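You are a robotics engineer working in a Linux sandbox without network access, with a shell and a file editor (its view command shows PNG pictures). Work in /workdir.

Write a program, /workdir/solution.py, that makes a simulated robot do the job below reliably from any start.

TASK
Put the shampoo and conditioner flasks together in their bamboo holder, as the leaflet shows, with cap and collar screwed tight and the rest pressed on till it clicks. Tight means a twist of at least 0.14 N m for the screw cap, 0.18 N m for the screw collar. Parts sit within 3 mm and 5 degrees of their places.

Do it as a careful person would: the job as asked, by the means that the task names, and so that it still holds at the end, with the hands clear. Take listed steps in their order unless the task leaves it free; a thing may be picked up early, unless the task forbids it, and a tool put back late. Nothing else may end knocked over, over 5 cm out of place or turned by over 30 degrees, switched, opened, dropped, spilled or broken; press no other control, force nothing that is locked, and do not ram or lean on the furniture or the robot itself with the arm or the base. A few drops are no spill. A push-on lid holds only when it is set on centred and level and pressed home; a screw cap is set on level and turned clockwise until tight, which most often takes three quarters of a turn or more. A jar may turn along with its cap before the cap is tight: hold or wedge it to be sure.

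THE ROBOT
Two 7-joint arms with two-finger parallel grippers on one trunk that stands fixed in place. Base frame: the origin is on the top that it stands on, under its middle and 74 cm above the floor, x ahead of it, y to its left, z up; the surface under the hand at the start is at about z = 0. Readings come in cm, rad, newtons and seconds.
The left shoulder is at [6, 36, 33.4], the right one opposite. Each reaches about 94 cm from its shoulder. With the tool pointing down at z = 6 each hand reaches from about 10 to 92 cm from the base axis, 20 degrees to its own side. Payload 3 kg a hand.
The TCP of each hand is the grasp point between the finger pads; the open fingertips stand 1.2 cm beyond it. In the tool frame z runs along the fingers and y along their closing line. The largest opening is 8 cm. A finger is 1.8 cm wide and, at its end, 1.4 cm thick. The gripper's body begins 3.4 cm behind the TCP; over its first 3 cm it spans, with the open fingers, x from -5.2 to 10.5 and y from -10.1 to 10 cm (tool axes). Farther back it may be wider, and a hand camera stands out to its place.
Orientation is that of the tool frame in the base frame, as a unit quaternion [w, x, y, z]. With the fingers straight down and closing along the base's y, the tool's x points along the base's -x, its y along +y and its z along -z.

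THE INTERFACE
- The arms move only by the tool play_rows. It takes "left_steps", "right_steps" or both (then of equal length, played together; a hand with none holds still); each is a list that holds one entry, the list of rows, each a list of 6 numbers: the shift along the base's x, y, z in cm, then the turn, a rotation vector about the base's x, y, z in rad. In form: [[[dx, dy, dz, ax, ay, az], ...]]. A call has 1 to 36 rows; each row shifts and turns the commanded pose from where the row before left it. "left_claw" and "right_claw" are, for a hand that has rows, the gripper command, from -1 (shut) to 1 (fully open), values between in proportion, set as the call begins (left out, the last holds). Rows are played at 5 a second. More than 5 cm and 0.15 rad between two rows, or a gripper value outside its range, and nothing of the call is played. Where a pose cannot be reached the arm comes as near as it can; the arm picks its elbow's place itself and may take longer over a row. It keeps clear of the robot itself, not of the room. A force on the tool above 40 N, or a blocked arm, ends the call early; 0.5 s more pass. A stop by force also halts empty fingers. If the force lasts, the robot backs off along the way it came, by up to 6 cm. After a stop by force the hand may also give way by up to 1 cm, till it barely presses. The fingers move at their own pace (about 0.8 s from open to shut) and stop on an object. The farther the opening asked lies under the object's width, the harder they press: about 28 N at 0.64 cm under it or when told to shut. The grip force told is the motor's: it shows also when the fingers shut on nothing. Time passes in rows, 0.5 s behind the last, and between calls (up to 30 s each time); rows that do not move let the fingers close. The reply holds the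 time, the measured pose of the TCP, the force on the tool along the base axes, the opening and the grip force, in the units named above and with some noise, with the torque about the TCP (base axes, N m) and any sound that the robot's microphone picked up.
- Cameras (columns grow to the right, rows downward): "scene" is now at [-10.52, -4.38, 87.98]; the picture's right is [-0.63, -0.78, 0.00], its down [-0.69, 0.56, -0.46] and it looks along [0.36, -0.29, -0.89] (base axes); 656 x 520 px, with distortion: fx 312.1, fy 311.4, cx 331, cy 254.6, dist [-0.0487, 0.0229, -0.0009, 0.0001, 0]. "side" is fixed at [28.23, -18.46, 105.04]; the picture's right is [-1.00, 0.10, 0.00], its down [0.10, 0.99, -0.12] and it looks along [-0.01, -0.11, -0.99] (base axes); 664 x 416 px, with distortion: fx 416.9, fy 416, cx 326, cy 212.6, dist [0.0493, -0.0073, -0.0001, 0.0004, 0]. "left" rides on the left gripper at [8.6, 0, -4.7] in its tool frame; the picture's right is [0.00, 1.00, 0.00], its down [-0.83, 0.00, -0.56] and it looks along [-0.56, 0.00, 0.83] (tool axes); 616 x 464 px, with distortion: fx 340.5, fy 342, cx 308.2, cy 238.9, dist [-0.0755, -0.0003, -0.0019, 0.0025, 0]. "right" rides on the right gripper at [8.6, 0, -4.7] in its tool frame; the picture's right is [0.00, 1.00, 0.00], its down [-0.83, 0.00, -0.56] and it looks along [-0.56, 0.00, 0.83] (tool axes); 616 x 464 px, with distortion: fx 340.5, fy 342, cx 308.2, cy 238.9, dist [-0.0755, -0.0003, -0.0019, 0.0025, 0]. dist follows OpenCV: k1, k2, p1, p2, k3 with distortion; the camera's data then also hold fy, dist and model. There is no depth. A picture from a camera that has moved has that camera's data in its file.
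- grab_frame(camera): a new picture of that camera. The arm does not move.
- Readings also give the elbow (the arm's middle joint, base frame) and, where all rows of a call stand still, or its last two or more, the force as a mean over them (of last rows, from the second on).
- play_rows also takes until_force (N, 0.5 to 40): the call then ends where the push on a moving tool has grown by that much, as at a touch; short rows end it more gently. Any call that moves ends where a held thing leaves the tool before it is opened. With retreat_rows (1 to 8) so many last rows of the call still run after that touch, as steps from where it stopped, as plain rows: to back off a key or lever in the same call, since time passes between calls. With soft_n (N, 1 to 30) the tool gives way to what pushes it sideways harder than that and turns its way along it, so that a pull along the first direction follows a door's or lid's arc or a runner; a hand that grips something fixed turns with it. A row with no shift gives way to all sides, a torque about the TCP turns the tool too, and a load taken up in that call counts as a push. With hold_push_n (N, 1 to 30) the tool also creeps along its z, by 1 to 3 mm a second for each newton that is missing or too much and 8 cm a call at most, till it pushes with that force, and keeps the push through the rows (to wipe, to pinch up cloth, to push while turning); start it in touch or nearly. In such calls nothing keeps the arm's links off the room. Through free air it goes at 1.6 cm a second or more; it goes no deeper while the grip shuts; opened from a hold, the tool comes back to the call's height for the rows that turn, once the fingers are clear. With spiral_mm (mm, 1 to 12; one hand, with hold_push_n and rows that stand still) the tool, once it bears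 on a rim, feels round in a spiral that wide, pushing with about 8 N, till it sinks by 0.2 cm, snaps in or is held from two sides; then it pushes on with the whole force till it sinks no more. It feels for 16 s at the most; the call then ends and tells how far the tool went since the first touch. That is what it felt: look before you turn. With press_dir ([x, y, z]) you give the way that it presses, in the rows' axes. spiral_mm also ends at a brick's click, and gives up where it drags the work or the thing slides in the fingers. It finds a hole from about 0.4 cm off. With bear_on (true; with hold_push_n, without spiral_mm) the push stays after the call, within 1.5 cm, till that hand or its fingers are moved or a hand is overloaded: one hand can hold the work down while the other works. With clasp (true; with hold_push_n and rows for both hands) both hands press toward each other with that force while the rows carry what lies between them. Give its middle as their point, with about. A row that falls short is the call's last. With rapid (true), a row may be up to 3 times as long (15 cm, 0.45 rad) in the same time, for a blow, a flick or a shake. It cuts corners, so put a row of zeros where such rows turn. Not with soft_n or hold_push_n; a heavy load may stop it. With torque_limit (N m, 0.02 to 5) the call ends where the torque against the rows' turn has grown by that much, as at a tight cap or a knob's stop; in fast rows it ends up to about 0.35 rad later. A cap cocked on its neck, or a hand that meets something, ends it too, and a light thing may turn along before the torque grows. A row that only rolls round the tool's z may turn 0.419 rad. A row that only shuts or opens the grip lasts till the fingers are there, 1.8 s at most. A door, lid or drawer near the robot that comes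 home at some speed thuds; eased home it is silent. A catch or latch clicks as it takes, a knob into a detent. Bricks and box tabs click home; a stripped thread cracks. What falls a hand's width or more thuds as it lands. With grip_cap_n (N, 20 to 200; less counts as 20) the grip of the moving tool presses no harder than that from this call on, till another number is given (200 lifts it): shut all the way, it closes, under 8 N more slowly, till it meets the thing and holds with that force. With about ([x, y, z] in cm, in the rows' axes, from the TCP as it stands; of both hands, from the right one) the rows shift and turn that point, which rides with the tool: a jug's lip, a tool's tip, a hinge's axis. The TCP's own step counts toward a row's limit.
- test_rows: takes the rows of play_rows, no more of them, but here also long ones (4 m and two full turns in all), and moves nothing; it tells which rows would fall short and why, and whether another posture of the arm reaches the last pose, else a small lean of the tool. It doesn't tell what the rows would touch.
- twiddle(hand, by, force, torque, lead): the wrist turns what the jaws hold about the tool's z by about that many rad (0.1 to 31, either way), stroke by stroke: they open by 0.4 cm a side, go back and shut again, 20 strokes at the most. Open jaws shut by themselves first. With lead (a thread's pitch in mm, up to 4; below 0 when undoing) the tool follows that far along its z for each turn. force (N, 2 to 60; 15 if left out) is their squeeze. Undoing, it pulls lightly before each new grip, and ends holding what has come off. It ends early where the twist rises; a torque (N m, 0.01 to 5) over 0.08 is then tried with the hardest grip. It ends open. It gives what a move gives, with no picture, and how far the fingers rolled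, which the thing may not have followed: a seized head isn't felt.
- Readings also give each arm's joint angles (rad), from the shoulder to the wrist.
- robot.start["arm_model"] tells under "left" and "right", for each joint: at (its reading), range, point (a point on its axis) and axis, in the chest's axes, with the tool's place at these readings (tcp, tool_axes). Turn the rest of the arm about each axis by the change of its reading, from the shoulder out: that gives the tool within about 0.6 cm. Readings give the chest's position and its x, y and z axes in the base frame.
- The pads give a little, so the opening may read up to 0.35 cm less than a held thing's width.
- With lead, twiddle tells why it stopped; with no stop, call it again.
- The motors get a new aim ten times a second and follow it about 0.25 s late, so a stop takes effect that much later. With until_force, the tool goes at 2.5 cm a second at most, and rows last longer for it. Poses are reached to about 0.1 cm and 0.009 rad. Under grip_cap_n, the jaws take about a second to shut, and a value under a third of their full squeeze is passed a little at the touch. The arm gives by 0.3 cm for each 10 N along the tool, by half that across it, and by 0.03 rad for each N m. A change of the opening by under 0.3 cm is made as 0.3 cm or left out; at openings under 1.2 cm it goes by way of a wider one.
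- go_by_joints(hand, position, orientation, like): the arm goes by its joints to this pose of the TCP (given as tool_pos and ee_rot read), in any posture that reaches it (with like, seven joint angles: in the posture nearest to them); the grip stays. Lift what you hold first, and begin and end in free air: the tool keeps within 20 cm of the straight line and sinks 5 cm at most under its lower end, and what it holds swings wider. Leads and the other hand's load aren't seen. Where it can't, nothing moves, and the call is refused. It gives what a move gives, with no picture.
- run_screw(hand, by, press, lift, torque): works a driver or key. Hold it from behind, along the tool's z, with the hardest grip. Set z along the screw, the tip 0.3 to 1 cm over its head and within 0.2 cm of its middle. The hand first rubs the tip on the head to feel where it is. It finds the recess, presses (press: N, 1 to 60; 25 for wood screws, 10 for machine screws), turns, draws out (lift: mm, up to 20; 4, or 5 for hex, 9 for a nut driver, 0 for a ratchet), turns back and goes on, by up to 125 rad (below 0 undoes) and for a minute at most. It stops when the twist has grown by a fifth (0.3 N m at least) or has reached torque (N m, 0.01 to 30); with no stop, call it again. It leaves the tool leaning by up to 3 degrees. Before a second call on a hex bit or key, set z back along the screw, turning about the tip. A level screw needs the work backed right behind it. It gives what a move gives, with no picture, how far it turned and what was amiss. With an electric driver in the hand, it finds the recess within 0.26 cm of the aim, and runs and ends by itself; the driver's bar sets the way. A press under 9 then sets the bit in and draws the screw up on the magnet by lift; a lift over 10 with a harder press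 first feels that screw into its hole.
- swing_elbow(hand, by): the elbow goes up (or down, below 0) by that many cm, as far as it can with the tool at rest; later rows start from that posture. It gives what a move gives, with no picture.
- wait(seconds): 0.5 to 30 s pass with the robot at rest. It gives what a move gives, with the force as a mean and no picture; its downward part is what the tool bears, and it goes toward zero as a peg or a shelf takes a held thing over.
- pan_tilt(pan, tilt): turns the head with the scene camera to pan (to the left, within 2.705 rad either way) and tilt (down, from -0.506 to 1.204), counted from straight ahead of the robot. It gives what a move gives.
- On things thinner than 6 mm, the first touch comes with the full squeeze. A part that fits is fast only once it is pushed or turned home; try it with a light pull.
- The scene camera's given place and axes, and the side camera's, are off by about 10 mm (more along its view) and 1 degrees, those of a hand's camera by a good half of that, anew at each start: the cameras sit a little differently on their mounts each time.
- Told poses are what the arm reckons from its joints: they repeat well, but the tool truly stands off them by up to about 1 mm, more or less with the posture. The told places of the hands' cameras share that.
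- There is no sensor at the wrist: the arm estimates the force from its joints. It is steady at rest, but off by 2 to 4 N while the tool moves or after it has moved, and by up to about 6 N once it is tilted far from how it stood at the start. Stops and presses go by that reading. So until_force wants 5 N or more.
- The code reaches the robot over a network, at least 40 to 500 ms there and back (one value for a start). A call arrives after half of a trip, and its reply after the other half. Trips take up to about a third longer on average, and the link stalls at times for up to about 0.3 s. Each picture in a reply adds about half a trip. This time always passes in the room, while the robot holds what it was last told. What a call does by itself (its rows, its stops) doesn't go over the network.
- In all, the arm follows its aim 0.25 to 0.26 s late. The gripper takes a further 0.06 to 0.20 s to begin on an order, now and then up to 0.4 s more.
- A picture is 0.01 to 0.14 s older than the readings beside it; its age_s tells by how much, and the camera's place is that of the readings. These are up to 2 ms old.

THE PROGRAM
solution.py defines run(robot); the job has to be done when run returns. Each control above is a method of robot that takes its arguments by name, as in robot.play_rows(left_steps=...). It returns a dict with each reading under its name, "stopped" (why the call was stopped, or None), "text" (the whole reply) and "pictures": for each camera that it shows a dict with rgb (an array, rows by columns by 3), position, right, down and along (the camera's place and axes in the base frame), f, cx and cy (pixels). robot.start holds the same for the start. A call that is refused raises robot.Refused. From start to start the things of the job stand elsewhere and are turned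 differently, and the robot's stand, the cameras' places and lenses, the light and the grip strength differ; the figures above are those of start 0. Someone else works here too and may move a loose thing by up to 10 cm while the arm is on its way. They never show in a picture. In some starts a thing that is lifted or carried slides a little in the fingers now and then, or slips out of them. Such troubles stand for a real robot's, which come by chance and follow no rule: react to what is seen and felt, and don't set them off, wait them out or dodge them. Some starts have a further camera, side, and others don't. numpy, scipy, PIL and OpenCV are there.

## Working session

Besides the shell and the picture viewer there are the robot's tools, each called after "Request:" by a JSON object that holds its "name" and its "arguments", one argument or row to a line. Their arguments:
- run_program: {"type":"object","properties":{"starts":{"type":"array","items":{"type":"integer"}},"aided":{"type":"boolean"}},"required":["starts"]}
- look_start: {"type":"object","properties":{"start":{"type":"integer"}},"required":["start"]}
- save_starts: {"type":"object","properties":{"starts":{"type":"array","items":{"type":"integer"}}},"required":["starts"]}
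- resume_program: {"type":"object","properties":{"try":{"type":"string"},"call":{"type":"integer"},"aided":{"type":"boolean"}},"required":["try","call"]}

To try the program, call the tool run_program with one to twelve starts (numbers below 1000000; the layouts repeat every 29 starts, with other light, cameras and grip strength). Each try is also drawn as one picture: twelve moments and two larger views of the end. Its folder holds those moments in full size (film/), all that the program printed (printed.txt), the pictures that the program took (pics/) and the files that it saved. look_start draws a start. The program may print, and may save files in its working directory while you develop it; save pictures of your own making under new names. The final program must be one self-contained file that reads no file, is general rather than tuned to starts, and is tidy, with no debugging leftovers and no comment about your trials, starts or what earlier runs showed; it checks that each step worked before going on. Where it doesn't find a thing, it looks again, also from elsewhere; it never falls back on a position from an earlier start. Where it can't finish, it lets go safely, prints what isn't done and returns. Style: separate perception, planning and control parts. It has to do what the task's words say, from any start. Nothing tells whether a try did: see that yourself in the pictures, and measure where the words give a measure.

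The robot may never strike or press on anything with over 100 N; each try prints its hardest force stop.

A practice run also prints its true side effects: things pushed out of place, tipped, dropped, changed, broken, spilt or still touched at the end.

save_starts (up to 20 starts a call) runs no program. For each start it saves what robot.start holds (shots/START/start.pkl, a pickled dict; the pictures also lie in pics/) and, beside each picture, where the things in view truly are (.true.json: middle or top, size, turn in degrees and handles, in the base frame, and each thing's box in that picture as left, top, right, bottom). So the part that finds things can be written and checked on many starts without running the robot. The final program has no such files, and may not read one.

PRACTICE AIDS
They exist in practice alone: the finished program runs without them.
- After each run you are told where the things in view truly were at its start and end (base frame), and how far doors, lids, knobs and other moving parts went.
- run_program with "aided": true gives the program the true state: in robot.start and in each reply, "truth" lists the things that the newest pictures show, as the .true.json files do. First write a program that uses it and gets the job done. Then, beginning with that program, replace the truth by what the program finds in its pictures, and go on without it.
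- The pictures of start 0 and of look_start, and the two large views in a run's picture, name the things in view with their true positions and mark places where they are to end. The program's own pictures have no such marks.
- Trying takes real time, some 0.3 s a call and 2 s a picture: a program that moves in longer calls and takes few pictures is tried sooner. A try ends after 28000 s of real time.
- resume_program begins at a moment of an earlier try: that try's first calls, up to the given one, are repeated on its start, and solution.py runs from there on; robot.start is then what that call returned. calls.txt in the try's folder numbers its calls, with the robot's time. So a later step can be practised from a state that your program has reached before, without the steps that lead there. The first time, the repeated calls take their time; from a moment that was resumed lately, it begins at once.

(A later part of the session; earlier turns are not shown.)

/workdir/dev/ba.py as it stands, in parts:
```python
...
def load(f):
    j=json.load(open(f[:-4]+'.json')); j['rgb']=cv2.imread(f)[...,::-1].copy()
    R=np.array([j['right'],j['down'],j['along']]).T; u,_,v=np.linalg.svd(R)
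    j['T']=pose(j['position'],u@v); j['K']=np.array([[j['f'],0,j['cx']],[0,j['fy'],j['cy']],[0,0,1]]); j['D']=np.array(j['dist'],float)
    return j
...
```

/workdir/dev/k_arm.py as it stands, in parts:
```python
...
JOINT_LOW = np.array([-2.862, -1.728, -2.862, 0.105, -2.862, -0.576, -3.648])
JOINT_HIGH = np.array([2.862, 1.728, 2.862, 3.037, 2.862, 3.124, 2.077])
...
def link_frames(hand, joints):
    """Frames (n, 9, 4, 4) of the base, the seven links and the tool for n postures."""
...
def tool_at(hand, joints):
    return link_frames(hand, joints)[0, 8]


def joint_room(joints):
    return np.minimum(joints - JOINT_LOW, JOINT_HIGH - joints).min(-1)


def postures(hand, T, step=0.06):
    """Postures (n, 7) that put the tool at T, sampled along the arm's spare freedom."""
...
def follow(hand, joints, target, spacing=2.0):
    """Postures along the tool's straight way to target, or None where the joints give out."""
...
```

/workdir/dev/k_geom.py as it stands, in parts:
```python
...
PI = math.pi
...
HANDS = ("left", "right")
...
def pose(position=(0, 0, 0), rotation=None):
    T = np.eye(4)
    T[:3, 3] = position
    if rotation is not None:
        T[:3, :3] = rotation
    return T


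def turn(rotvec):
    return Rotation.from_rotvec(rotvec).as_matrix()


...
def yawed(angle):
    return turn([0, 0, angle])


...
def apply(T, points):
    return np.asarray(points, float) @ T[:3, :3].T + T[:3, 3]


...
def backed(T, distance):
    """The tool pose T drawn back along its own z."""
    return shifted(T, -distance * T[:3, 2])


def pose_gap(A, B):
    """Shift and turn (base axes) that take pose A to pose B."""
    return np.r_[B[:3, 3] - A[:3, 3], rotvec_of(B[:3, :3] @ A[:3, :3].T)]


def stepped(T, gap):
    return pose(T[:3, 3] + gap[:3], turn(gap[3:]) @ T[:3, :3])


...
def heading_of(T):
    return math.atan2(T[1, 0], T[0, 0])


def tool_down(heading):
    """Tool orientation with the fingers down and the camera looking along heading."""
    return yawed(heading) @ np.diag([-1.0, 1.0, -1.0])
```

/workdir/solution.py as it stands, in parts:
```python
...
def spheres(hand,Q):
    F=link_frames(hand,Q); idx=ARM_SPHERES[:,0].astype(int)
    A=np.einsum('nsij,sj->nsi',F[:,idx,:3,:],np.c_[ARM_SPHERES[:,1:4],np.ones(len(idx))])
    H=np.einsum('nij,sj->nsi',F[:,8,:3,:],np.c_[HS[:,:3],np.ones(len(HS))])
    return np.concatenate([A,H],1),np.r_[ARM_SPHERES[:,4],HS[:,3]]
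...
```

View /tmp/a.png

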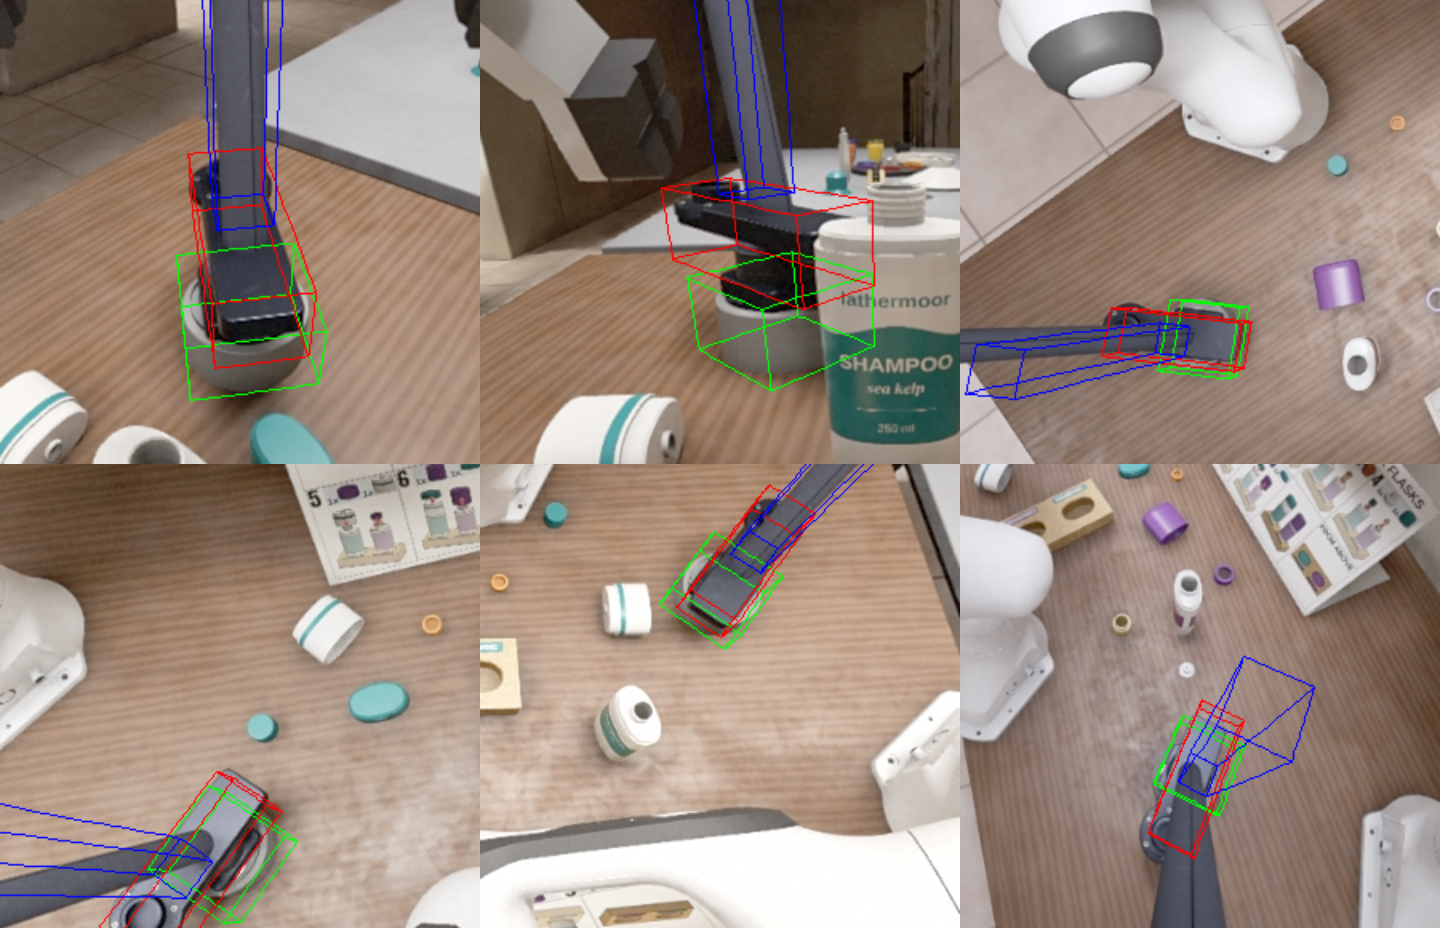

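```bash
cd /workdir && cat > dev/k_coll.py <<'E'


# --------------------------------------------------------------------------
# Planning: free space. The robot is a set of spheres, things are rounded boxes.
# --------------------------------------------------------------------------

ARM_SPHERES = np.array([   # link, x, y, z, radius
    (0, 0, 0, 4, 8.5), (0, -5.5, 0, 3, 9), (1, 0, 0, -18, 6.3), (1, 0, 0, -11, 6.3), (1, 0, -3, -4, 6.3),
    (1, 0, -7.5, 0, 6), (2, 0, 0, 2, 6), (2, 0, 0, 7.5, 6), (2, 0, -6, 3, 6), (2, 0, -12, 0, 6), (2, 0, -17, 0, 6),
    (3, 0, 0, -10, 6), (3, 0, 0, -6, 5), (3, 8, 6, 0, 5.5), (3, 8, 2, 0, 5.5),
    (4, 0, 0, 2, 5.5), (4, 0, 0, 6, 5.5), (4, -8, 6, 0, 5.5), (4, -8, 9.5, 0, 6),
    (5, 0, 0, -22, 6), (5, 0, 5, -18, 5), (5, 0, 8, -14, 3.3), (5, 0, 9, -9, 3.5), (5, 0, 9.5, -5, 3.7),
    (5, 0, 7.5, 0, 5.8), (5, 0, 4.5, 0, 5.5), (6, 0, 0, 0, 5), (6, 8.5, -1, 0, 5), (6, 8, 3.5, 0, 5.2),
    (7, 0, 0, 7, 4.8), (7, 3, 3, 8, 3), (7, 5, 5, 8.5, 2.6)], float)
SPHERE_LINK = ARM_SPHERES[:, 0].astype(int)
TRUNK = SPHERE_LINK <= 2
FOREARM = SPHERE_LINK >= 5
FINGER_REACH = 1.2      # fingertips beyond the TCP
PALM_DEPTH = 3.4        # gripper body behind the TCP
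WIDEST = 8.0


def spheres_in(low, high, radius):
    """Spheres (n, 4) that fill a box."""
    axes = []
    for a, b in zip(low, high):
        count = math.ceil((b - a - 2 * radius) / (1.3 * radius) - 1e-6) + 1
        axes.append(np.linspace(a + radius, b - radius, count) if count > 1 else [(a + b) / 2])
    centres = np.stack(np.meshgrid(*axes, indexing="ij"), -1).reshape(-1, 3)
    return np.c_[centres, np.full(len(centres), radius)]


HAND_SPHERES = np.vstack([
    spheres_in((-2.1, -10.3, -6.0), (2.1, 10.3, -PALM_DEPTH), 1.3),
    spheres_in((-3.1, -10.4, -11.0), (3.1, 10.4, -4.8), 3.1),
    spheres_in((-5.4, -2.1, -7.9), (-3.0, 2.1, -3.6), 1.2),
    [(8.9, 0, -5.4, 2.3), (6.0, 0, -6.8, 1.4), (4.0, 0, -7.6, 1.4)]])


def tool_spheres(opening, load=None):
    """Spheres of the gripper, and of what it carries, in the tool frame."""
    half = opening / 2
    fingers = [(x, side * (half + y), z, r) for side in (-1, 1) for x in (-0.3, 0.3)
               for y, z, r in ((0.7, 0.5, 0.7), (0.8, -0.5, 0.8), (1.4, -1.6, 0.8), (1.8, -2.8, 0.9))]
    return np.vstack([fingers, HAND_SPHERES] + ([] if load is None else [load]))


def placed_spheres(frames, spheres):
    return spheres[:, :3] @ frames[..., :3, :3].swapaxes(-1, -2) + frames[..., None, :3, 3]


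def arm_spheres(frames):
    local = np.c_[ARM_SPHERES[:, 1:4], np.ones(len(ARM_SPHERES))]
    return np.einsum("nsij,sj->nsi", frames[:, SPHERE_LINK, :3, :], local)


class Solid:
    """A box whose edges along its z are rounded."""

    def __init__(self, T, half, corner=0.0):
        self.T, self.corner = T, corner
        self.half = np.array(half, float) - [corner, corner, 0]

    def distance(self, points):
        d = np.abs((points - self.T[:3, 3]) @ self.T[:3, :3]) - self.half
        x, y, z = d[..., 0], d[..., 1], d[..., 2]
        flat = np.hypot(np.maximum(x, 0), np.maximum(y, 0)) + np.minimum(np.maximum(x, y), 0) - self.corner
        return np.hypot(np.maximum(flat, 0), np.maximum(z, 0)) + np.minimum(np.maximum(flat, z), 0)


CAMERA_MAST = [Solid(pose([0, 0, 4]), (5, 5, 4.5), 5), Solid(pose([-2.3, -0.3, 9.7]), (9.5, 3.8, 2.2), 0.5),
               Solid(pose([-7, 0, 46], turn([0, -0.16, 0])), (3, 2.7, 37), 1),
               Solid(pose([-10, 0, 86]), (11, 11, 9), 11)]
ARM_FEET = [Solid(pose([4, y, 7]), (13, 9.7, 7), 8) for y in (-36, 36)]


class Space:
    """What one hand has to keep clear of: the table, things, the mast and the other arm."""

    def __init__(self, hand, solids, other_joints=None):
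        self.hand, self.solids, self.other = hand, solids + CAMERA_MAST, None
        if other_joints is not None:
            frames = link_frames(other_hand(hand), other_joints)
            tool = np.array([(0, y, -6, 6.0) for y in (-6, 0, 6)] + [(7, 0, -5, 4.5), (0, 0, 0, 6)])
            self.other = np.vstack([np.c_[arm_spheres(frames)[0], ARM_SPHERES[:, 4]],
                                    np.c_[placed_spheres(frames[0, 8], tool), tool[:, 3]]])

    def gap(self, centres, radii, solids, table):
        gap = (centres[..., 2] - radii).min(-1) + table
        for solid in solids:
            gap = np.minimum(gap, (solid.distance(centres) - radii).min(-1))
        return gap

    def tool_gap(self, poses, tool, table=0.0):
        """Clearance of the tool alone at each pose; table is how deep it may dip into the table's margin."""
        return self.gap(placed_spheres(poses, tool), tool[:, 3], self.solids + ARM_FEET, table)

    def arm_gap(self, joints):
        """Clearance of the arm's links in each posture, less a margin for their coarse model."""
        frames = link_frames(self.hand, joints)
        centres, radii = arm_spheres(frames), ARM_SPHERES[:, 4]
        gap = self.gap(centres[:, ~TRUNK], radii[~TRUNK], self.solids, 0.0) - 0.7
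        tool = np.array([(0, y, -7, 3.5) for y in (-7, 0, 7)] + [(8.9, 0, -5.4, 2.3), (0, 0, -1, 4)])
        outer = np.concatenate([centres[:, FOREARM], placed_spheres(frames[:, 8], tool)], 1)
        outer_radii = np.r_[radii[FOREARM], tool[:, 3]]
        apart = np.linalg.norm(outer[:, :, None] - centres[:, None, TRUNK], axis=-1)
        gap = np.minimum(gap, (apart - outer_radii[:, None] - radii[TRUNK]).min((1, 2)) - 1.0)
        if self.other is not None:
            moving = np.concatenate([centres[:, ~TRUNK], outer[:, -len(tool):]], 1)
            apart = np.linalg.norm(moving[:, :, None] - self.other[:, :3], axis=-1)
            moving_radii = np.r_[radii[~TRUNK], tool[:, 3]]
            gap = np.minimum(gap, (apart - moving_radii[:, None] - self.other[:, 3]).min((1, 2)) - 2.0)
        return gap

    def full_gap(self, joints, tool, table=0.0):
        return np.minimum(self.arm_gap(joints), self.tool_gap(link_frames(self.hand, joints)[:, 8], tool, table))


def other_hand(hand):
    return "right" if hand == "left" else "left"


EASY_POSTURE = np.array([0.2, 0.0, 0.0, 2.1, 0.0, 1.1, -0.785])
POSTURE_WEIGHT = np.array([0.1, 0.15, 0.45, 0.05, 0.25, 0.05, 0.03])


def posture_cost(joints):
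    """How awkward postures are: far from the easy one, or near a joint's end."""
    room = np.minimum(joints - JOINT_LOW, JOINT_HIGH - joints)
    return ((joints - EASY_POSTURE) ** 2) @ POSTURE_WEIGHT + (np.maximum(0, 1 - room / 0.45) ** 2).sum(-1) * 3


def best_postures(space, T, count=1, near=None):
    """The easiest clear postures for a tool pose, with their costs."""
    joints = postures(space.hand, T)
    joints = joints[joint_room(joints) > 0.09]
    cost = posture_cost(joints)
    if near is not None:
        cost = cost + 0.15 * ((joints - near) ** 2).sum(-1)
    order = np.argsort(cost)[:48:2]
    if not len(order):
        return []
    gap = space.arm_gap(joints[order])
    cost = cost[order] + np.maximum(0, 3 - gap) * 0.3
    ranked = [(cost[i], joints[order[i]]) for i in np.argsort(cost) if gap[i] > 0.3]
    return ranked[:count]


def plan_route(space, start, goal, tool, margin=2.5):
    """Postures that lead from start to goal by straight moves of the joints, or None."""
    ends = np.array([start, goal])
    end_gap = np.minimum(space.full_gap(ends, tool) - 0.25, margin)
    end_place = link_frames(space.hand, ends)[:, 8, :3, 3]

    def clear(a, b):
        way = np.linspace(a, b, max(3, int(np.abs(a - b).max() / 0.035)))
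        for part in (way[2::5], way):
            places = link_frames(space.hand, part)[:, 8, :3, 3]
            away = np.linalg.norm(places[:, None] - end_place, axis=-1)
            if (space.full_gap(part, tool) < np.minimum((end_gap + 0.12 * away).min(1), margin)).any():
                return False
        return True

    if clear(start, goal):
        return [goal]
    random = np.random.default_rng(0)
    trees = [[(start, None)], [(goal, None)]]
    for attempt in range(400):
        grown, other = trees[attempt % 2], trees[1 - attempt % 2]
        share = random.uniform(0, 0.6)
        aim = (1 - share) * grown[0][0] + share * other[0][0] + random.normal(0, 0.1 + attempt / 500, 7)
        aim[[1, 3]] -= random.uniform(0, 0.5, 2)
        aim = np.clip(aim, JOINT_LOW + 0.15, JOINT_HIGH - 0.15)
        if not 12 < tool_at(space.hand, aim)[2, 3] < 60:
            continue
        parent = min(grown, key=lambda node: np.linalg.norm(node[0] - aim))
        if not clear(parent[0], aim):
            continue
        grown.append((aim, parent))
        partner = min(other, key=lambda node: np.linalg.norm(node[0] - aim))
        if clear(aim, partner[0]):
            halves = []
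            for node in (grown[-1], partner) if attempt % 2 == 0 else (partner, grown[-1]):
                halves.append([])
                while node is not None:
                    halves[-1].append(node[0])
                    node = node[1]
            way, route = halves[0][::-1] + halves[1], [0]
            while route[-1] < len(way) - 1:
                route.append(next(k for k in range(len(way) - 1, route[-1], -1)
                                  if k == route[-1] + 1 or clear(way[route[-1]], way[k])))
            return [way[k] for k in route[1:]]
    return None
E
cat > dev/x_rig.py <<'E'

def brief(r,h):
    extra=[l for l in r['text'].split('\n') if not l.startswith(('left','right','chest','head','t:'))]
    return f"t={r['t']} p={r[h+'_tool_pos']} F={r[h+'_ft_force']} M={r[h+'_torque']} open={r[h+'_opening']} g={r[h+'_grip_force']} stop={r['stopped']} {extra}"
class Rig:
    def __init__(s,robot): s.r=robot; s.last=robot.start; s.truth={}; s.note(robot.start)
    def note(s,r):
        t=r.get('truth') or []
        for a in (t['things'] if isinstance(t,dict) else t): s.truth[a['name']]=a
    def q(s,h): return np.array(s.last[h+'_joint angles'],float)
    def T(s,h):
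        q=s.last[h+'_ee_rot']; return pose(s.last[h+'_tool_pos'],Rotation.from_quat([q[1],q[2],q[3],q[0]]).as_matrix())
    def call(s,name,**k):
        r=getattr(s.r,name)(**k); s.note(r)
        if 'left_tool_pos' in r: s.last=r
        return r
    def line(s,h,T,step=3.,rstep=.13,still=0,**k):
        g=pose_gap(s.T(h),T); n=max(1,math.ceil(max(np.linalg.norm(g[:3])/step,np.linalg.norm(g[3:])/rstep)))
        rows=[(g/n).tolist()]*n+[[0.]*6]*still
        for i in range(0,len(rows),36):
            r=s.call('play_rows',**{h+'_steps':[rows[i:i+36]]},**k)
            if r['stopped']: break
        return r
    def still(s,h,n=2,**k): return s.call('play_rows',**{h+'_steps':[[[0.]*6]*n]},**k)
    def claw(s,h,w,n=1,**k): return s.still(h,n,**{h+'_claw':w/4-1},**k)
    def go(s,h,q):
        T=tool_at(h,q); x,y,z,w=Rotation.from_matrix(T[:3,:3]).as_quat()
        return s.call('go_by_joints',hand=h,position=T[:3,3].tolist(),orientation=[float(v) for v in (w,x,y,z)],like=[float(v) for v in q])
    def solids(s,skip=()):
        out=[]
        for n,t in s.truth.items():
            if n in skip: continue
            size=np.array(t['size'])/2; c=0
            if t['tilt']>45: size=np.array([size[0],size[2],2.1])
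            elif n not in('leaflet','flask holder'): c=size[1]*.9
            out.append(Solid(pose(t['centre'],yawed(math.radians(t['yaw']))),size,c))
        return out
    def space(s,h,skip=()): return Space(h,s.solids(skip),s.q(other_hand(h)))
    def travel(s,h,q,tool,skip=()):
        route=plan_route(s.space(h,skip),s.q(h),q,tool)
        if route is None: raise RuntimeError('no route')
        for w in route: r=s.go(h,w)
        return r
    def show(s,*names):
        for n in names:
            t=s.truth[n]; print('   TRUTH',n,t['centre'],t['yaw'],t['tilt'],t['foot_top_z'])
    def choose(s,h,poses,tool,skip,back=8):
        sp=s.space(h,skip); best=None
        for T in poses:
            gap=sp.tool_gap(np.array([backed(T,d) for d in np.linspace(0,back,5)]),tool,2).min()
            if gap<0.3: continue
            for c,q in best_postures(sp,T):
                w=follow(h,q,backed(T,back))
                if w is None or sp.arm_gap(w).min()<0.3: continue
                c+=max(0,2-gap)
                if best is None or c<best[0]: best=(c,T,w[-1])
        return best[1:]
E
cat > dev/x_phys.py <<'E'

def run(robot):
    g=Rig(robot); h='right'
    g.travel('left',np.array([0.7,-0.5,0,2.3,0,1.3,0.7]),tool_spheres(8))
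    H=g.truth['flask holder']; TH=pose(H['centre'][:2]+[0],yawed(math.radians(H['yaw'])))
    def at(n): t=g.truth[n]; return np.array(t['centre'][:2]+[t['foot_top_z'][0]]),math.radians(t['yaw'])
    def pick(n,z,w,heads,lift=8):
        p,yaw=at(n); tool=tool_spheres(w+1.6)
        T,q=g.choose(h,[pose(p+[0,0,z],tool_down(yaw+a)) for a in heads],tool,[n])
        g.claw(h,min(8,w+1.6)); g.travel(h,q,tool); g.call('grab_frame',camera=h)
        g.line(h,T,still=1); r=g.claw(h,0); print('grip',n,brief(r,h))
        r=g.line(h,backed(T,lift),still=1); print('lifted',brief(r,h))
    def carry(n,p,yaw,heads,length,rad,back=4):
        tool=tool_spheres(g.last[h+'_opening'],spheres_in((-rad,-rad,-1),(rad,rad,length),rad))
        T,q=g.choose(h,[pose(p,tool_down(yaw+a)) for a in heads],tool_spheres(3),[n],back)
        g.travel(h,q,tool,[n]); g.line(h,backed(T,back),still=2); g.call('grab_frame',camera=h); g.show(n); return T
    ROUND=np.arange(12)*PI/6
    for n,x in (('shampoo flask',-5.2),('conditioner flask',5.2)):
        pick(n,12.2,4.2,(0,PI),lift=18 if x>0 else 10)
        T=carry(n,apply(TH,[x,.45,12.2+0.9]),heading_of(TH),(0,PI),12.2,3,back=6)
        r=g.line(h,backed(T,-1),step=.5,until_force=8); print('down',brief(r,h))
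        r=g.still(h,5,hold_push_n=15); print('push',brief(r,h))
        r=g.claw(h,6.5); g.line(h,backed(T,8)); g.call('grab_frame',camera=h); g.show(n,'flask holder')
    for n,par,z,w,length,seat,rad in (('neck plug','shampoo flask',2.15,2.3,2.15,14.3,1.2),('inner vial','conditioner flask',5.15,2.5,5.15,11.45,1.5),
                                  ('nozzle insert','inner vial',2.1,1.3,2.1,4.15,1.3)):
        pick(n,z,w,ROUND,lift=12)
        p,yaw=at(par); T=carry(n,p+[0,0,seat+z],yaw,ROUND,length,rad,back=6 if 'vial' in n else 3)
        print('aim',T[:3,3])
        r=g.line(h,backed(T,-.5),step=.4,until_force=6); print('down',brief(r,h))
        r=g.still(h,5,hold_push_n=28,spiral_mm=3); print('spiral',brief(r,h)); print([k for k in r if not k.startswith(('left','right'))])
        r=g.still(h,5,hold_push_n=30); print('push',brief(r,h))
        r=g.claw(h,w+1.5); g.line(h,backed(T,6)); g.call('grab_frame',camera=h); g.show(n,par,'flask holder')
    for n,par,z,w,length,seat,rad,tq in (('screw cap','shampoo flask',2.0,3.0,2.0,13.9,1.5,.2),('screw collar','conditioner flask',1.6,3.7,1.6,13.8,1.9,.25)):
        pick(n,z,w,ROUND,lift=12)
        p,yaw=at(par); T=carry(n,p+[0,0,seat+z],yaw,ROUND,length,rad,back=5)
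        print('aim',T[:3,3])
        r=g.line(h,backed(T,-.5),step=.4,until_force=6); print('down',brief(r,h))
        g.call('grab_frame',camera=h); g.show(n,par,'flask holder')
        r=g.call('twiddle',hand=h,by=15,force=20,torque=tq,lead=3); print('twiddle',brief(r,h))
        g.line(h,backed(g.T(h),6)); g.call('grab_frame',camera=h); g.show(n,par,'flask holder')
E
cat dev/k_geom.py dev/k_arm.py dev/k_coll.py dev/x_rig.py dev/x_phys.py > solution.py
```

```text
(no output)
```

Request:
{"name": "run_program", "arguments": {
  "starts": [17],
  "aided": true
}}

```text
start 17: the program crashed; ended at 2 s after 1 calls; force stops 0; side effects: none; picture: runs/006_start17/film.png
truly, at the start (base frame, cm): flask holder middle [36.8, -23.1, 2.1], turned -45.0 degrees; shampoo flask middle [29.5, 0.1, 7.6], turned 49.0 degrees; conditioner flask middle [53.1, -28.1, 7.6], turned 34.0 degrees; inner vial middle [47.7, -55.1, 2.4], turned -90.0 degrees; neck plug middle [47.5, -20.9, 0.9], turned -37.0 degrees; screw cap middle [23.6, 6.4, 1.2], turned -104.0 degrees; oval compartment middle [18.4, -11.2, 2.1], turned 138.0 degrees; short flask top middle [15.1, -23.5, 1.2], turned -12.0 degrees; nozzle insert middle [27.5, -44.1, 1.0], turned -94.0 degrees; screw collar middle [38.8, -45.3, 0.9], turned 0.0 degrees; tall flask top middle [28.6, -34.1, 2.1], turned 146.0 degrees; leaflet middle [55.3, 0.7, 13.3], turned -48.0 degrees
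truly, at the end (base frame, cm): flask holder middle [36.8, -23.1, 2.1], turned -45.0 degrees; shampoo flask middle [29.5, 0.1, 7.6], turned 49.0 degrees; conditioner flask middle [53.1, -28.1, 7.6], turned 34.0 degrees; inner vial middle [47.7, -55.1, 2.4], turned -90.0 degrees; neck plug middle [47.5, -20.9, 0.9], turned -37.0 degrees; screw cap middle [23.6, 6.4, 1.2], turned -104.0 degrees; oval compartment middle [18.4, -11.2, 2.1], turned 138.0 degrees; short flask top middle [15.1, -23.5, 1.2], turned -12.0 degrees; nozzle insert middle [27.5, -44.1, 1.0], turned -94.0 degrees; screw collar middle [38.8, -45.3, 0.9], turned 0.0 degrees; tall flask top middle [28.6, -34.1, 2.1], turned 146.0 degrees; leaflet middle [55.3, 0.7, 13.3], turned -48.0 degrees
Traceback (most recent call last):
  File "solution.py", line 454, in run
    pick(n,12.2,4.2,(0,PI),lift=18 if x>0 else 10)
    ~~~~^^^^^^^^^^^^^^^^^^^^^^^^^^^^^^^^^^^^^^^^^^
  File "solution.py", line 444, in pick
    T,q=g.choose(h,[pose(p+[0,0,z],tool_down(yaw+a)) for a in heads],tool,[n])
        ~~~~~~~~^^^^^^^^^^^^^^^^^^^^^^^^^^^^^^^^^^^^^^^^^^^^^^^^^^^^^^^^^^^^^^
  File "solution.py", line 435, in choose
    return best[1:]
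           ~~~~^^^^
TypeError: 'NoneType' object is not subscriptable
```

```bash
cd /workdir && python3 - <<'E'
s=open('dev/x_rig.py').read()
s=s.replace("""            if t['tilt']>45: size""","""            if n=='leaflet':
                B=pose(t['centre'][:2]+[0],yawed(math.radians(t['yaw'])))
                out.append(Solid(B@pose([0,-9.65,0],turn([-0.47,0,0]))@pose([0,6,14.85]),(21,6,14.85))); continue
            if t['tilt']>45: size""")
s=s.replace("            if gap<0.3: continue\n","            if gap<0.3: why.append(round(gap,1)); continue\n").replace("sp=s.space(h,skip); best=None","sp=s.space(h,skip); best=None; why=[]").replace("        return best[1:]","        if best is None: print(why)\n        return best[1:]")
open('dev/x_rig.py','w').write(s)
E
cat dev/k_geom.py dev/k_arm.py dev/k_coll.py dev/x_rig.py dev/x_phys.py > solution.py
```

```text
(no output)
```

Request:
{"name": "run_program", "arguments": {
  "starts": [17],
  "aided": true
}}

```text
start 17: the program crashed; ended at 2 s after 1 calls; force stops 0; side effects: none; picture: runs/007_start17/film.png
truly, at the start (base frame, cm): flask holder middle [36.8, -23.1, 2.1], turned -45.0 degrees; shampoo flask middle [29.5, 0.1, 7.6], turned 49.0 degrees; conditioner flask middle [53.1, -28.1, 7.6], turned 34.0 degrees; inner vial middle [47.7, -55.1, 2.4], turned -90.0 degrees; neck plug middle [47.5, -20.9, 0.9], turned -37.0 degrees; screw cap middle [23.6, 6.4, 1.2], turned -104.0 degrees; oval compartment middle [18.4, -11.2, 2.1], turned 138.0 degrees; short flask top middle [15.1, -23.5, 1.2], turned -12.0 degrees; nozzle insert middle [27.5, -44.1, 1.0], turned -94.0 degrees; screw collar middle [38.8, -45.3, 0.9], turned 0.0 degrees; tall flask top middle [28.6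, -34.1, 2.1], turned 146.0 degrees; leaflet middle [55.3, 0.7, 13.3], turned -48.0 degrees
truly, at the end (base frame, cm): flask holder middle [36.8, -23.1, 2.1], turned -45.0 degrees; shampoo flask middle [29.5, 0.1, 7.6], turned 49.0 degrees; conditioner flask middle [53.1, -28.1, 7.6], turned 34.0 degrees; inner vial middle [47.7, -55.1, 2.4], turned -90.0 degrees; neck plug middle [47.5, -20.9, 0.9], turned -37.0 degrees; screw cap middle [23.6, 6.4, 1.2], turned -104.0 degrees; oval compartment middle [18.4, -11.2, 2.1], turned 138.0 degrees; short flask top middle [15.1, -23.5, 1.2], turned -12.0 degrees; nozzle insert middle [27.5, -44.1, 1.0], turned -94.0 degrees; screw collar middle [38.8, -45.3, 0.9], turned 0.0 degrees; tall flask top middle [28.6, -34.1, 2.1], turned 146.0 degrees; leaflet middle [55.3, 0.7, 13.3], turned -48.0 degrees
[]
Traceback (most recent call last):
  File "solution.py", line 458, in run
    pick(n,12.2,4.2,(0,PI),lift=18 if x>0 else 10)
    ~~~~^^^^^^^^^^^^^^^^^^^^^^^^^^^^^^^^^^^^^^^^^^
  File "solution.py", line 448, in pick
    T,q=g.choose(h,[pose(p+[0,0,z],tool_down(yaw+a)) for a in heads],tool,[n])
        ~~~~~~~~^^^^^^^^^^^^^^^^^^^^^^^^^^^^^^^^^^^^^^^^^^^^^^^^^^^^^^^^^^^^^^
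  File "solution.py", line 439, in choose
    return best[1:]
           ~~~~^^^^
TypeError: 'NoneType' object is not subscriptable
```

```bash
cd /workdir && cat > /tmp/t.py <<'E'
exec(open('solution.py').read())
import json,pickle
class R: pass
r=R(); r.start=pickle.load(open('shots/17/start.pkl','rb')); r.start['truth']=json.load(open('shots/17/pics/000_scene.true.json'))['things']
g=Rig(r); g.last['left_joint angles']=[0.7,-0.5,0,2.3,0,1.3,0.7]
print(tool_at('left',g.q('left')).round(1))
sp=g.space('right',['shampoo flask'])
T=pose([29.5,.1,12.2],tool_down(math.radians(49)))
Q=postures('right',T); Q=Q[np.argsort(posture_cost(Q))[:5]]; print(Q.round(2),sp.arm_gap(Q)); sp.other=None; print(sp.arm_gap(Q))
E
python3 /tmp/t.py
```

```text
[[-1.   0.   0.  37.4]
 [-0.   1.  -0.   9.6]
 [-0.  -0.  -1.  44.1]
 [ 0.   0.   0.   1. ]]
[[ 0.87  0.08  0.12  2.63 -0.02  0.43  0.15]
 [ 0.45  0.09  0.53  2.63 -0.11  0.44  0.21]
 [ 1.33  0.08 -0.32  2.63  0.06  0.43  0.09]
 [ 0.16  0.11  0.8   2.63 -0.19  0.44  0.27]
 [ 1.69  0.1  -0.67  2.63  0.14  0.44  0.03]] [1.98614274 1.97986474 1.99010367 1.97128939 1.99173508]
[10.85743042 10.8700901  10.8612598  10.89913842 10.88154785]
```

```bash
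cd /workdir && sed -i "s/g.travel('left',np.array(\[0.7,-0.5,0,2.3,0,1.3,0.7\]),tool_spheres(8))/g.go('left',np.array([0.9,-0.7,0,2.3,0,1.5,0.0])); g.go('left',np.array([1.7,-0.7,0,2.3,0,1.5,-0.8])); g.go('left',np.array([2.6,-0.5,0,2.3,0,1.3,-0.8]))/" dev/x_phys.py && cat dev/k_geom.py dev/k_arm.py dev/k_coll.py dev/x_rig.py dev/x_phys.py > solution.py; cat > dev/fake.py <<'E'
"""Kinematic stand-in for the robot: catches planning errors before a real try."""
import sys,json,pickle
exec(open('solution.py').read())
class Fake:
    class Refused(Exception): pass
    def __init__(s,n):
        s.start=pickle.load(open(f'shots/{n}/start.pkl','rb')); s.start['truth']=json.load(open(f'shots/{n}/pics/000_scene.true.json'))['things']
        s.s={k:v for k,v in s.start.items() if k!='truth'}
    def set(s,h,q):
        T=tool_at(h,q); s.s[h+'_joint angles']=list(q); s.s[h+'_tool_pos']=T[:3,3].round(2).tolist(); s.s[h+'_ee_rot']=np.roll(Rotation.from_matrix(T[:3,:3]).as_quat(),1).tolist()
    def go_by_joints(s,hand,like,**k): s.set(hand,like); return dict(s.s)
    def play_rows(s,**k):
        for h in HANDS:
            if h+'_steps' in k:
                q=np.array(s.s[h+'_joint angles']); T=tool_at(h,q)
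                for r in k[h+'_steps'][0]: T=stepped(T,np.array(r))
                w=follow(h,q,T)
                if w is None: print('FAKE: short'); continue
                s.set(h,w[-1])
        return dict(s.s)
    def __getattr__(s,n): return lambda **k: dict(s.s)
if __name__=='__main__': run(Fake(int(sys.argv[1])))
E
time python3 dev/fake.py 17 | grep -v "^grip\|^lifted\|TRUTH\|^push\|^down\|^spiral" | cut -c1-150
```

```text
[np.float64(0.1), np.float64(0.1), np.float64(0.1), np.float64(0.1), np.float64(0.1), np.float64(0.1), np.float64(0.1), np.float64(0.1), np.float64(0.Traceback (most recent call last):
  File "/workdir/dev/fake.py", line 22, in <module>
    if __name__=='__main__': run(Fake(int(sys.argv[1])))
                             ~~~^^^^^^^^^^^^^^^^^^^^^^^^
  File "<string>", line 466, in run
  File "<string>", line 454, in carry
  File "<string>", line 439, in choose
TypeError: 'NoneType' object is not subscriptable

real	0m0.713s
user	0m0.798s
sys	0m0.083s
```

```bash
cd /workdir && sed -i "s/heads\],tool_spheres(3),\[n\],back)/heads],tool_spheres(3),[n,'shampoo flask','conditioner flask','inner vial','neck plug','nozzle insert'],back)/" dev/x_phys.py && cat dev/k_geom.py dev/k_arm.py dev/k_coll.py dev/x_rig.py dev/x_phys.py > solution.py; time python3 dev/fake.py 17 | grep -v "^grip\|^lifted\|TRUTH\|^push\|^down\|^spiral" | cut -c1-150
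```

```text
aim [29.5   0.1  16.45]
['stopped', 'text', 't', 'chest position', 'chest axes', 'head pan, tilt', 'pictures', 'arm_model']
aim [ 53.1 -28.1  16.6]
['stopped', 'text', 't', 'chest position', 'chest axes', 'head pan, tilt', 'pictures', 'arm_model']
aim [ 47.7  -55.1    6.25]
['stopped', 'text', 't', 'chest position', 'chest axes', 'head pan, tilt', 'pictures', 'arm_model']
aim [29.5  0.1 15.9]
twiddle t=0.0 p=[29.47, 0.06, 15.4] F=[0.0, 0.0, 0.0] M=[0.0, 0.0, 0.0] open=8.0 g=0.1 stop=None []
aim [ 53.1 -28.1  15.4]
twiddle t=0.0 p=[53.06, -28.12, 14.9] F=[0.0, 0.0, 0.0] M=[0.0, 0.0, 0.0] open=8.0 g=0.1 stop=None []
real	0m1.360s
user	0m1.506s
sys	0m0.038s
```

Request:
{"name": "run_program", "arguments": {
  "starts": [17],
  "aided": true
}}

```text
start 17: the program crashed; ended at 167 s after 72 calls; force stops 0; side effects: wf nozzle is still touched; picture: runs/008_start17/film.png
truly, at the start (base frame, cm): flask holder middle [36.8, -23.1, 2.1], turned -45.0 degrees; shampoo flask middle [29.5, 0.1, 7.6], turned 49.0 degrees; conditioner flask middle [53.1, -28.1, 7.6], turned 34.0 degrees; inner vial middle [47.7, -55.1, 2.4], turned -90.0 degrees; neck plug middle [47.5, -20.9, 0.9], turned -37.0 degrees; screw cap middle [23.6, 6.4, 1.2], turned -104.0 degrees; oval compartment middle [18.4, -11.2, 2.1], turned 138.0 degrees; short flask top middle [15.1, -23.5, 1.2], turned -12.0 degrees; nozzle insert middle [27.5, -44.1, 1.0], turned -94.0 degrees; screw collar middle [38.8, -45.3, 0.9], turned 0.0 degrees; tall flask top middle [28.6, -34.1, 2.1], turned 146.0 degrees; leaflet middle [55.3, 0.7, 13.3], turned -48.0 degrees
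truly, at the end (base frame, cm): flask holder middle [36.8, -23.1, 2.1], turned -45.0 degrees; shampoo flask middle [33.4, -19.2, 8.9], turned 136.0 degrees; conditioner flask middle [40.8, -26.5, 8.9], turned 136.0 degrees; inner vial middle [40.9, -26.4, 15.2], turned -13.0 degrees; neck plug middle [33.4, -19.2, 16.4], turned 166.0 degrees; screw cap middle [23.6, 6.4, 1.2], turned -104.0 degrees; oval compartment middle [18.4, -11.2, 2.1], turned 138.0 degrees; short flask top middle [15.1, -23.5, 1.2], turned -12.0 degrees; nozzle insert middle [27.4, -44.0, 12.8], turned -116.0 degrees; screw collar middle [38.8, -45.3, 0.9], turned 0.0 degrees; tall flask top middle [28.6, -34.1, 2.1], turned 146.0 degrees
as was asked; the commanded pose now lies on the row's line, as far along as the tool got ["stopped in row 17 (right hand): the force on the tool changed by as much as was asked; the commanded pose now lies on the row's line, as far along as the tool got"]
spiral t=146.5 p=[41.13, -26.41, 17.91] F=[-1.7, 1.6, 8.5] M=[-0.02, 0.24, 0.16] open=2.39 g=37.1 stop=None ['the right tool went since the first touch: [0.17, -0.02, -0.03]']
['stopped', 'text', 't', 'the right tool went since the first touch', 'chest position', 'chest axes', 'head pan, tilt', 'truth', 'pictures']
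push t=148.4 p=[41.26, -26.31, 17.86] F=[-7.3, 1.9, 29.5] M=[-0.18, 0.57, 0.04] open=2.41 g=36.7 stop=None []
   TRUTH inner vial [40.9, -26.4, 15.2] -13.0 0 [12.8, 17.5]
   TRUTH conditioner flask [40.8, -26.5, 8.9] 136.0 0 [1.3, 16.4]
   TRUTH flask holder [36.8, -23.1, 2.1] -45.0 0 [0.0, 4.2]
grip nozzle insert t=164.1 p=[27.52, -44.11, 2.21] F=[0.8, -0.2, 4.2] M=[-0.07, 0.11, 0.02] open=1.12 g=37.3 stop=None []
lifted t=166.4 p=[27.55, -44.06, 13.97] F=[0.1, 1.0, 0.1] M=[-0.08, 0.05, 0.02] open=1.12 g=36.7 stop=None []
Traceback (most recent call last):
  File "solution.py", line 466, in run
    p,yaw=at(par); T=carry(n,p+[0,0,seat+z],yaw,ROUND,length,rad,back=6 if 'vial' in n else 3)
                     ~~~~~^^^^^^^^^^^^^^^^^^^^^^^^^^^^^^^^^^^^^^^^^^^^^^^^^^^^^^^^^^^^^^^^^^^^
  File "solution.py", line 455, in carry
    g.travel(h,q,tool,[n]); g.line(h,backed(T,back),still=2); g.call('grab_frame',camera=h); g.show(n); return T
    ~~~~~~~~^^^^^^^^^^^^^^
  File "solution.py", line 423, in travel
    for w in route: r=s.go(h,w)
                      ~~~~^^^^^
  File "solution.py", line 406, in go
    return s.call('go_by_joints',hand=h,position=T[:3,3].tolist(),orientation=[float(v) for v in (w,x,y,z)],like=[float(v) for v in q])
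           ~~~~~~^^^^^^^^^^^^^^^^^^^^^^^^^^^^^^^^^^^^^^^^^^^^^^^^^^^^^^^^^^^^^^^^^^^^^^^^^^^^^^^^^^^^^^^^^^^^^^^^^^^^^^^^^^^^^^^^^^^^^^
  File "solution.py", line 392, in call
    r=getattr(s.r,name)(**k); s.note(r)
Refused: it found no way there; nothing moved
```

```bash
cd /workdir; cat $(ls -d runs/*/ | tail -1)printed.txt | cut -c1-420
```

```text
grip shampoo flask t=17.5 p=[29.57, 0.08, 12.18] F=[0.0, 0.1, 0.3] M=[-0.04, 0.0, 0.15] open=4.2 g=36.9 stop=None []
lifted t=19.4 p=[29.48, 0.17, 22.18] F=[1.0, 0.7, 0.3] M=[-0.14, 0.19, 0.11] open=4.2 g=36.8 stop=None []
   TRUTH shampoo flask [33.4, -19.1, 14.5] 135.0 0 [7.0, 22.1]
down t=29.4 p=[33.47, -19.12, 13.47] F=[0.2, 0.1, 0.8] M=[0.04, 0.08, 0.19] open=4.2 g=37.2 stop=stopped in row 14 (right hand): the force on the tool changed by as much as was asked; the commanded pose now lies on the row's line, as far along as the tool got ["stopped in row 14 (right hand): the force on the tool changed by as much as was asked; the commanded pose now lies on the row's line, as far along as the tool
push t=31.3 p=[33.52, -19.08, 13.45] F=[-1.6, -1.1, 15.9] M=[-0.07, 0.15, 0.38] open=4.2 g=37.2 stop=None []
   TRUTH shampoo flask [33.4, -19.1, 8.9] 135.0 0 [1.3, 16.4]
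   TRUTH flask holder [36.8, -23.1, 2.1] -45.0 0 [0.0, 4.2]
grip conditioner flask t=44.6 p=[53.09, -28.11, 12.19] F=[0.3, -0.7, -0.1] M=[-0.02, 0.0, 0.21] open=4.2 g=37.2 stop=None []
lifted t=47.1 p=[53.01, -28.11, 30.16] F=[1.4, 0.4, -0.2] M=[-0.07, 0.03, 0.14] open=4.2 g=36.8 stop=None []
   TRUTH conditioner flask [40.8, -26.4, 14.5] 136.0 0 [6.9, 22.0]
down t=56.0 p=[40.88, -26.43, 13.46] F=[-0.1, -0.3, 2.6] M=[0.03, -0.06, 0.06] open=4.2 g=37.0 stop=stopped in row 13 (right hand): the force on the tool changed by as much as was asked; the commanded pose now lies on the row's line, as far along as the tool got ["stopped in row 13 (right hand): the force on the tool changed by as much as was asked; the commanded pose now lies on the row's line, as far along as the t
push t=58.0 p=[40.89, -26.42, 13.46] F=[-1.2, -0.3, 13.9] M=[-0.11, 0.14, 0.09] open=4.2 g=37.2 stop=None []
   TRUTH conditioner flask [40.8, -26.4, 8.9] 136.0 0 [1.3, 16.4]
   TRUTH flask holder [36.8, -23.1, 2.1] -45.0 0 [0.0, 4.2]
grip neck plug t=72.0 p=[47.57, -20.88, 2.24] F=[0.7, 0.5, 0.2] M=[-0.02, 0.12, 0.24] open=2.2 g=37.2 stop=None []
lifted t=73.9 p=[47.43, -20.91, 14.12] F=[0.8, 0.4, 0.6] M=[0.06, -0.01, 0.03] open=2.2 g=37.0 stop=None []
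   TRUTH neck plug [33.4, -19.1, 19.4] 166.0 0 [18.5, 20.2]
aim [ 33.4  -19.1   17.75]
down t=84.8 p=[33.41, -19.11, 17.87] F=[0.3, 0.3, 2.9] M=[-0.07, -0.15, 0.18] open=2.2 g=37.4 stop=stopped in row 9 (right hand): the force on the tool changed by as much as was asked; the commanded pose now lies on the row's line, as far along as the tool got ["stopped in row 9 (right hand): the force on the tool changed by as much as was asked; the commanded pose now lies on the row's line, as far along as the tool
spiral t=102.3 p=[33.45, -19.24, 17.86] F=[0.0, 1.4, 8.0] M=[0.06, -0.06, 0.06] open=2.2 g=36.7 stop=None ['the right tool went since the first touch: [0.02, -0.2, 0.0]']
['stopped', 'text', 't', 'the right tool went since the first touch', 'chest position', 'chest axes', 'head pan, tilt', 'truth', 'pictures']
push t=104.2 p=[33.58, -19.1, 17.63] F=[-2.0, 0.8, 29.9] M=[0.01, 0.02, 0.08] open=2.2 g=36.9 stop=None ['heard: snap']
   TRUTH neck plug [33.4, -19.2, 16.4] 166.0 0 [15.5, 17.2]
   TRUTH shampoo flask [33.4, -19.2, 8.9] 136.0 0 [1.3, 16.4]
   TRUTH flask holder [36.8, -23.1, 2.1] -45.0 0 [0.0, 4.2]
grip inner vial t=116.2 p=[47.7, -55.11, 5.14] F=[-0.3, -0.3, 0.9] M=[0.01, -0.04, 0.12] open=2.39 g=37.3 stop=None []
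lifted t=118.3 p=[47.68, -55.06, 17.22] F=[0.2, 0.3, -0.1] M=[-0.11, -0.05, 0.0] open=2.39 g=37.1 stop=None []
   TRUTH inner vial [40.8, -26.4, 21.1] -14.0 0 [18.7, 23.4]
aim [ 40.8 -26.4  17.9]
down t=129.0 p=[40.93, -26.4, 17.94] F=[0.3, 0.4, 1.7] M=[-0.08, -0.03, 0.1] open=2.39 g=36.8 stop=stopped in row 17 (right hand): the force on the tool changed by as much as was asked; the commanded pose now lies on the row's line, as far along as the tool got ["stopped in row 17 (right hand): the force on the tool changed by as much as was asked; the commanded pose now lies on the row's line, as far along as the to
spiral t=146.5 p=[41.13, -26.41, 17.91] F=[-1.7, 1.6, 8.5] M=[-0.02, 0.24, 0.16] open=2.39 g=37.1 stop=None ['the right tool went since the first touch: [0.17, -0.02, -0.03]']
['stopped', 'text', 't', 'the right tool went since the first touch', 'chest position', 'chest axes', 'head pan, tilt', 'truth', 'pictures']
push t=148.4 p=[41.26, -26.31, 17.86] F=[-7.3, 1.9, 29.5] M=[-0.18, 0.57, 0.04] open=2.41 g=36.7 stop=None []
   TRUTH inner vial [40.9, -26.4, 15.2] -13.0 0 [12.8, 17.5]
   TRUTH conditioner flask [40.8, -26.5, 8.9] 136.0 0 [1.3, 16.4]
   TRUTH flask holder [36.8, -23.1, 2.1] -45.0 0 [0.0, 4.2]
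grip nozzle insert t=164.1 p=[27.52, -44.11, 2.21] F=[0.8, -0.2, 4.2] M=[-0.07, 0.11, 0.02] open=1.12 g=37.3 stop=None []
lifted t=166.4 p=[27.55, -44.06, 13.97] F=[0.1, 1.0, 0.1] M=[-0.08, 0.05, 0.02] open=1.12 g=36.7 stop=None []
Traceback (most recent call last):
  File "solution.py", line 466, in run
    p,yaw=at(par); T=carry(n,p+[0,0,seat+z],yaw,ROUND,length,rad,back=6 if 'vial' in n else 3)
                     ~~~~~^^^^^^^^^^^^^^^^^^^^^^^^^^^^^^^^^^^^^^^^^^^^^^^^^^^^^^^^^^^^^^^^^^^^
  File "solution.py", line 455, in carry
    g.travel(h,q,tool,[n]); g.line(h,backed(T,back),still=2); g.call('grab_frame',camera=h); g.show(n); return T
    ~~~~~~~~^^^^^^^^^^^^^^
  File "solution.py", line 423, in travel
    for w in route: r=s.go(h,w)
                      ~~~~^^^^^
  File "solution.py", line 406, in go
    return s.call('go_by_joints',hand=h,position=T[:3,3].tolist(),orientation=[float(v) for v in (w,x,y,z)],like=[float(v) for v in q])
           ~~~~~~^^^^^^^^^^^^^^^^^^^^^^^^^^^^^^^^^^^^^^^^^^^^^^^^^^^^^^^^^^^^^^^^^^^^^^^^^^^^^^^^^^^^^^^^^^^^^^^^^^^^^^^^^^^^^^^^^^^^^^
  File "solution.py", line 392, in call
    r=getattr(s.r,name)(**k); s.note(r)
Refused: it found no way there; nothing moved
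```

```bash
cd /workdir; grep -c heard runs/008_start17/printed.txt; tail -5 runs/008_start17/calls.txt; python3 - <<'E'
s=open('dev/x_rig.py').read()
s=s.replace("extra=[l for l in r['text'].split('\\n') if not l.startswith(('left','right','chest','head','t:'))]","extra=[l for l in r['text'].split('\\n') if not l.startswith(('left','right','chest','head ','head,','t:','stopped in'))]").replace("stop={r['stopped']}","stop={(r['stopped'] or '')[:75]}")
s=s.replace("        for w in route: r=s.go(h,w)","""        for w in route: r=s.go_split(h,w)""").replace("    def solids(","""    def go_split(s,h,q,depth=0):
        a=s.q(h)
        try: return s.go(h,q)
        except s.r.Refused as e:
            P=link_frames(h,np.linspace(a,q,9))[:,8,:3,3]
            print('REFUSED',e,a.round(2),q.round(2),P.round(0).tolist())
            if depth>2: raise
            s.go_split(h,(a+q)/2,depth+1); return s.go_split(h,q,depth+1)
    def solids(""")
open('dev/x_rig.py','w').write(s)
s=open('dev/x_phys.py').read()
a=s.index("    for n,x in (('shampoo"); b=s.index("    for n,par,z,w,length,seat,rad,tq")
s=s[:a]+"""    n,par,z,w,length,seat,rad=('nozzle insert','inner vial',2.1,1.3,2.1,4.15,1.3)
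    p,yaw=at(par); T=carry(n,p+[0,0,seat+z],yaw,ROUND,length,rad,back=3)
    p0=g.T(h); cum=np.zeros(6)
    for d in [(.03,0,0),(.03,0,0),(.03,0,0),(.03,0,0),(-.03,0,0),(-.03,0,0),(-.03,0,0),(-.03,0,0),(0,.1,0),(0,-.1,0),(0,0,1),(0,0,-1)]:
        cum[:3]+=d; r=g.call('play_rows',right_steps=[[list(d)+[0,0,0]]]); a=pose_gap(p0,g.T(h)); g.call('wait',seconds=1.0); print(cum[:3].round(2),a.round(3),pose_gap(p0,g.T(h)).round(3))
    print('aim',T[:3,3])
    r=g.line(h,backed(T,-.5),step=.4,until_force=6); print('down',brief(r,h))
    r=g.still(h,5,hold_push_n=28); print('push',brief(r,h))
    r=g.claw(h,w+1.5); g.line(h,backed(T,6)); g.call('grab_frame',camera=h); g.show(n,par,'flask holder')
"""+s[b:]
s=s.replace("g.go('left',np.array([0.9,-0.7,0,2.3,0,1.5,0.0])); g.go('left',np.array([1.7,-0.7,0,2.3,0,1.5,-0.8])); g.go('left',np.array([2.6,-0.5,0,2.3,0,1.3,-0.8]))","g.call('grab_frame',camera='scene'); g.call('grab_frame',camera='side'); print(list(g.truth))\n    g.truth.setdefault('inner vial',dict(centre=[40.9,-26.4,15.2],size=[3.1,3.1,4.7],yaw=0,tilt=0,foot_top_z=[12.8,17.5]))")
open('dev/x_phys2.py','w').write(s)
E
cat dev/k_geom.py dev/k_arm.py dev/k_coll.py dev/x_rig.py dev/x_phys2.py > solution.py
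```

```text
1
67 160.1 s go_by_joints
68 160.6 s grab_frame
69 162.6 s play_rows
70 164.1 s play_rows
71 166.4 s play_rows
```

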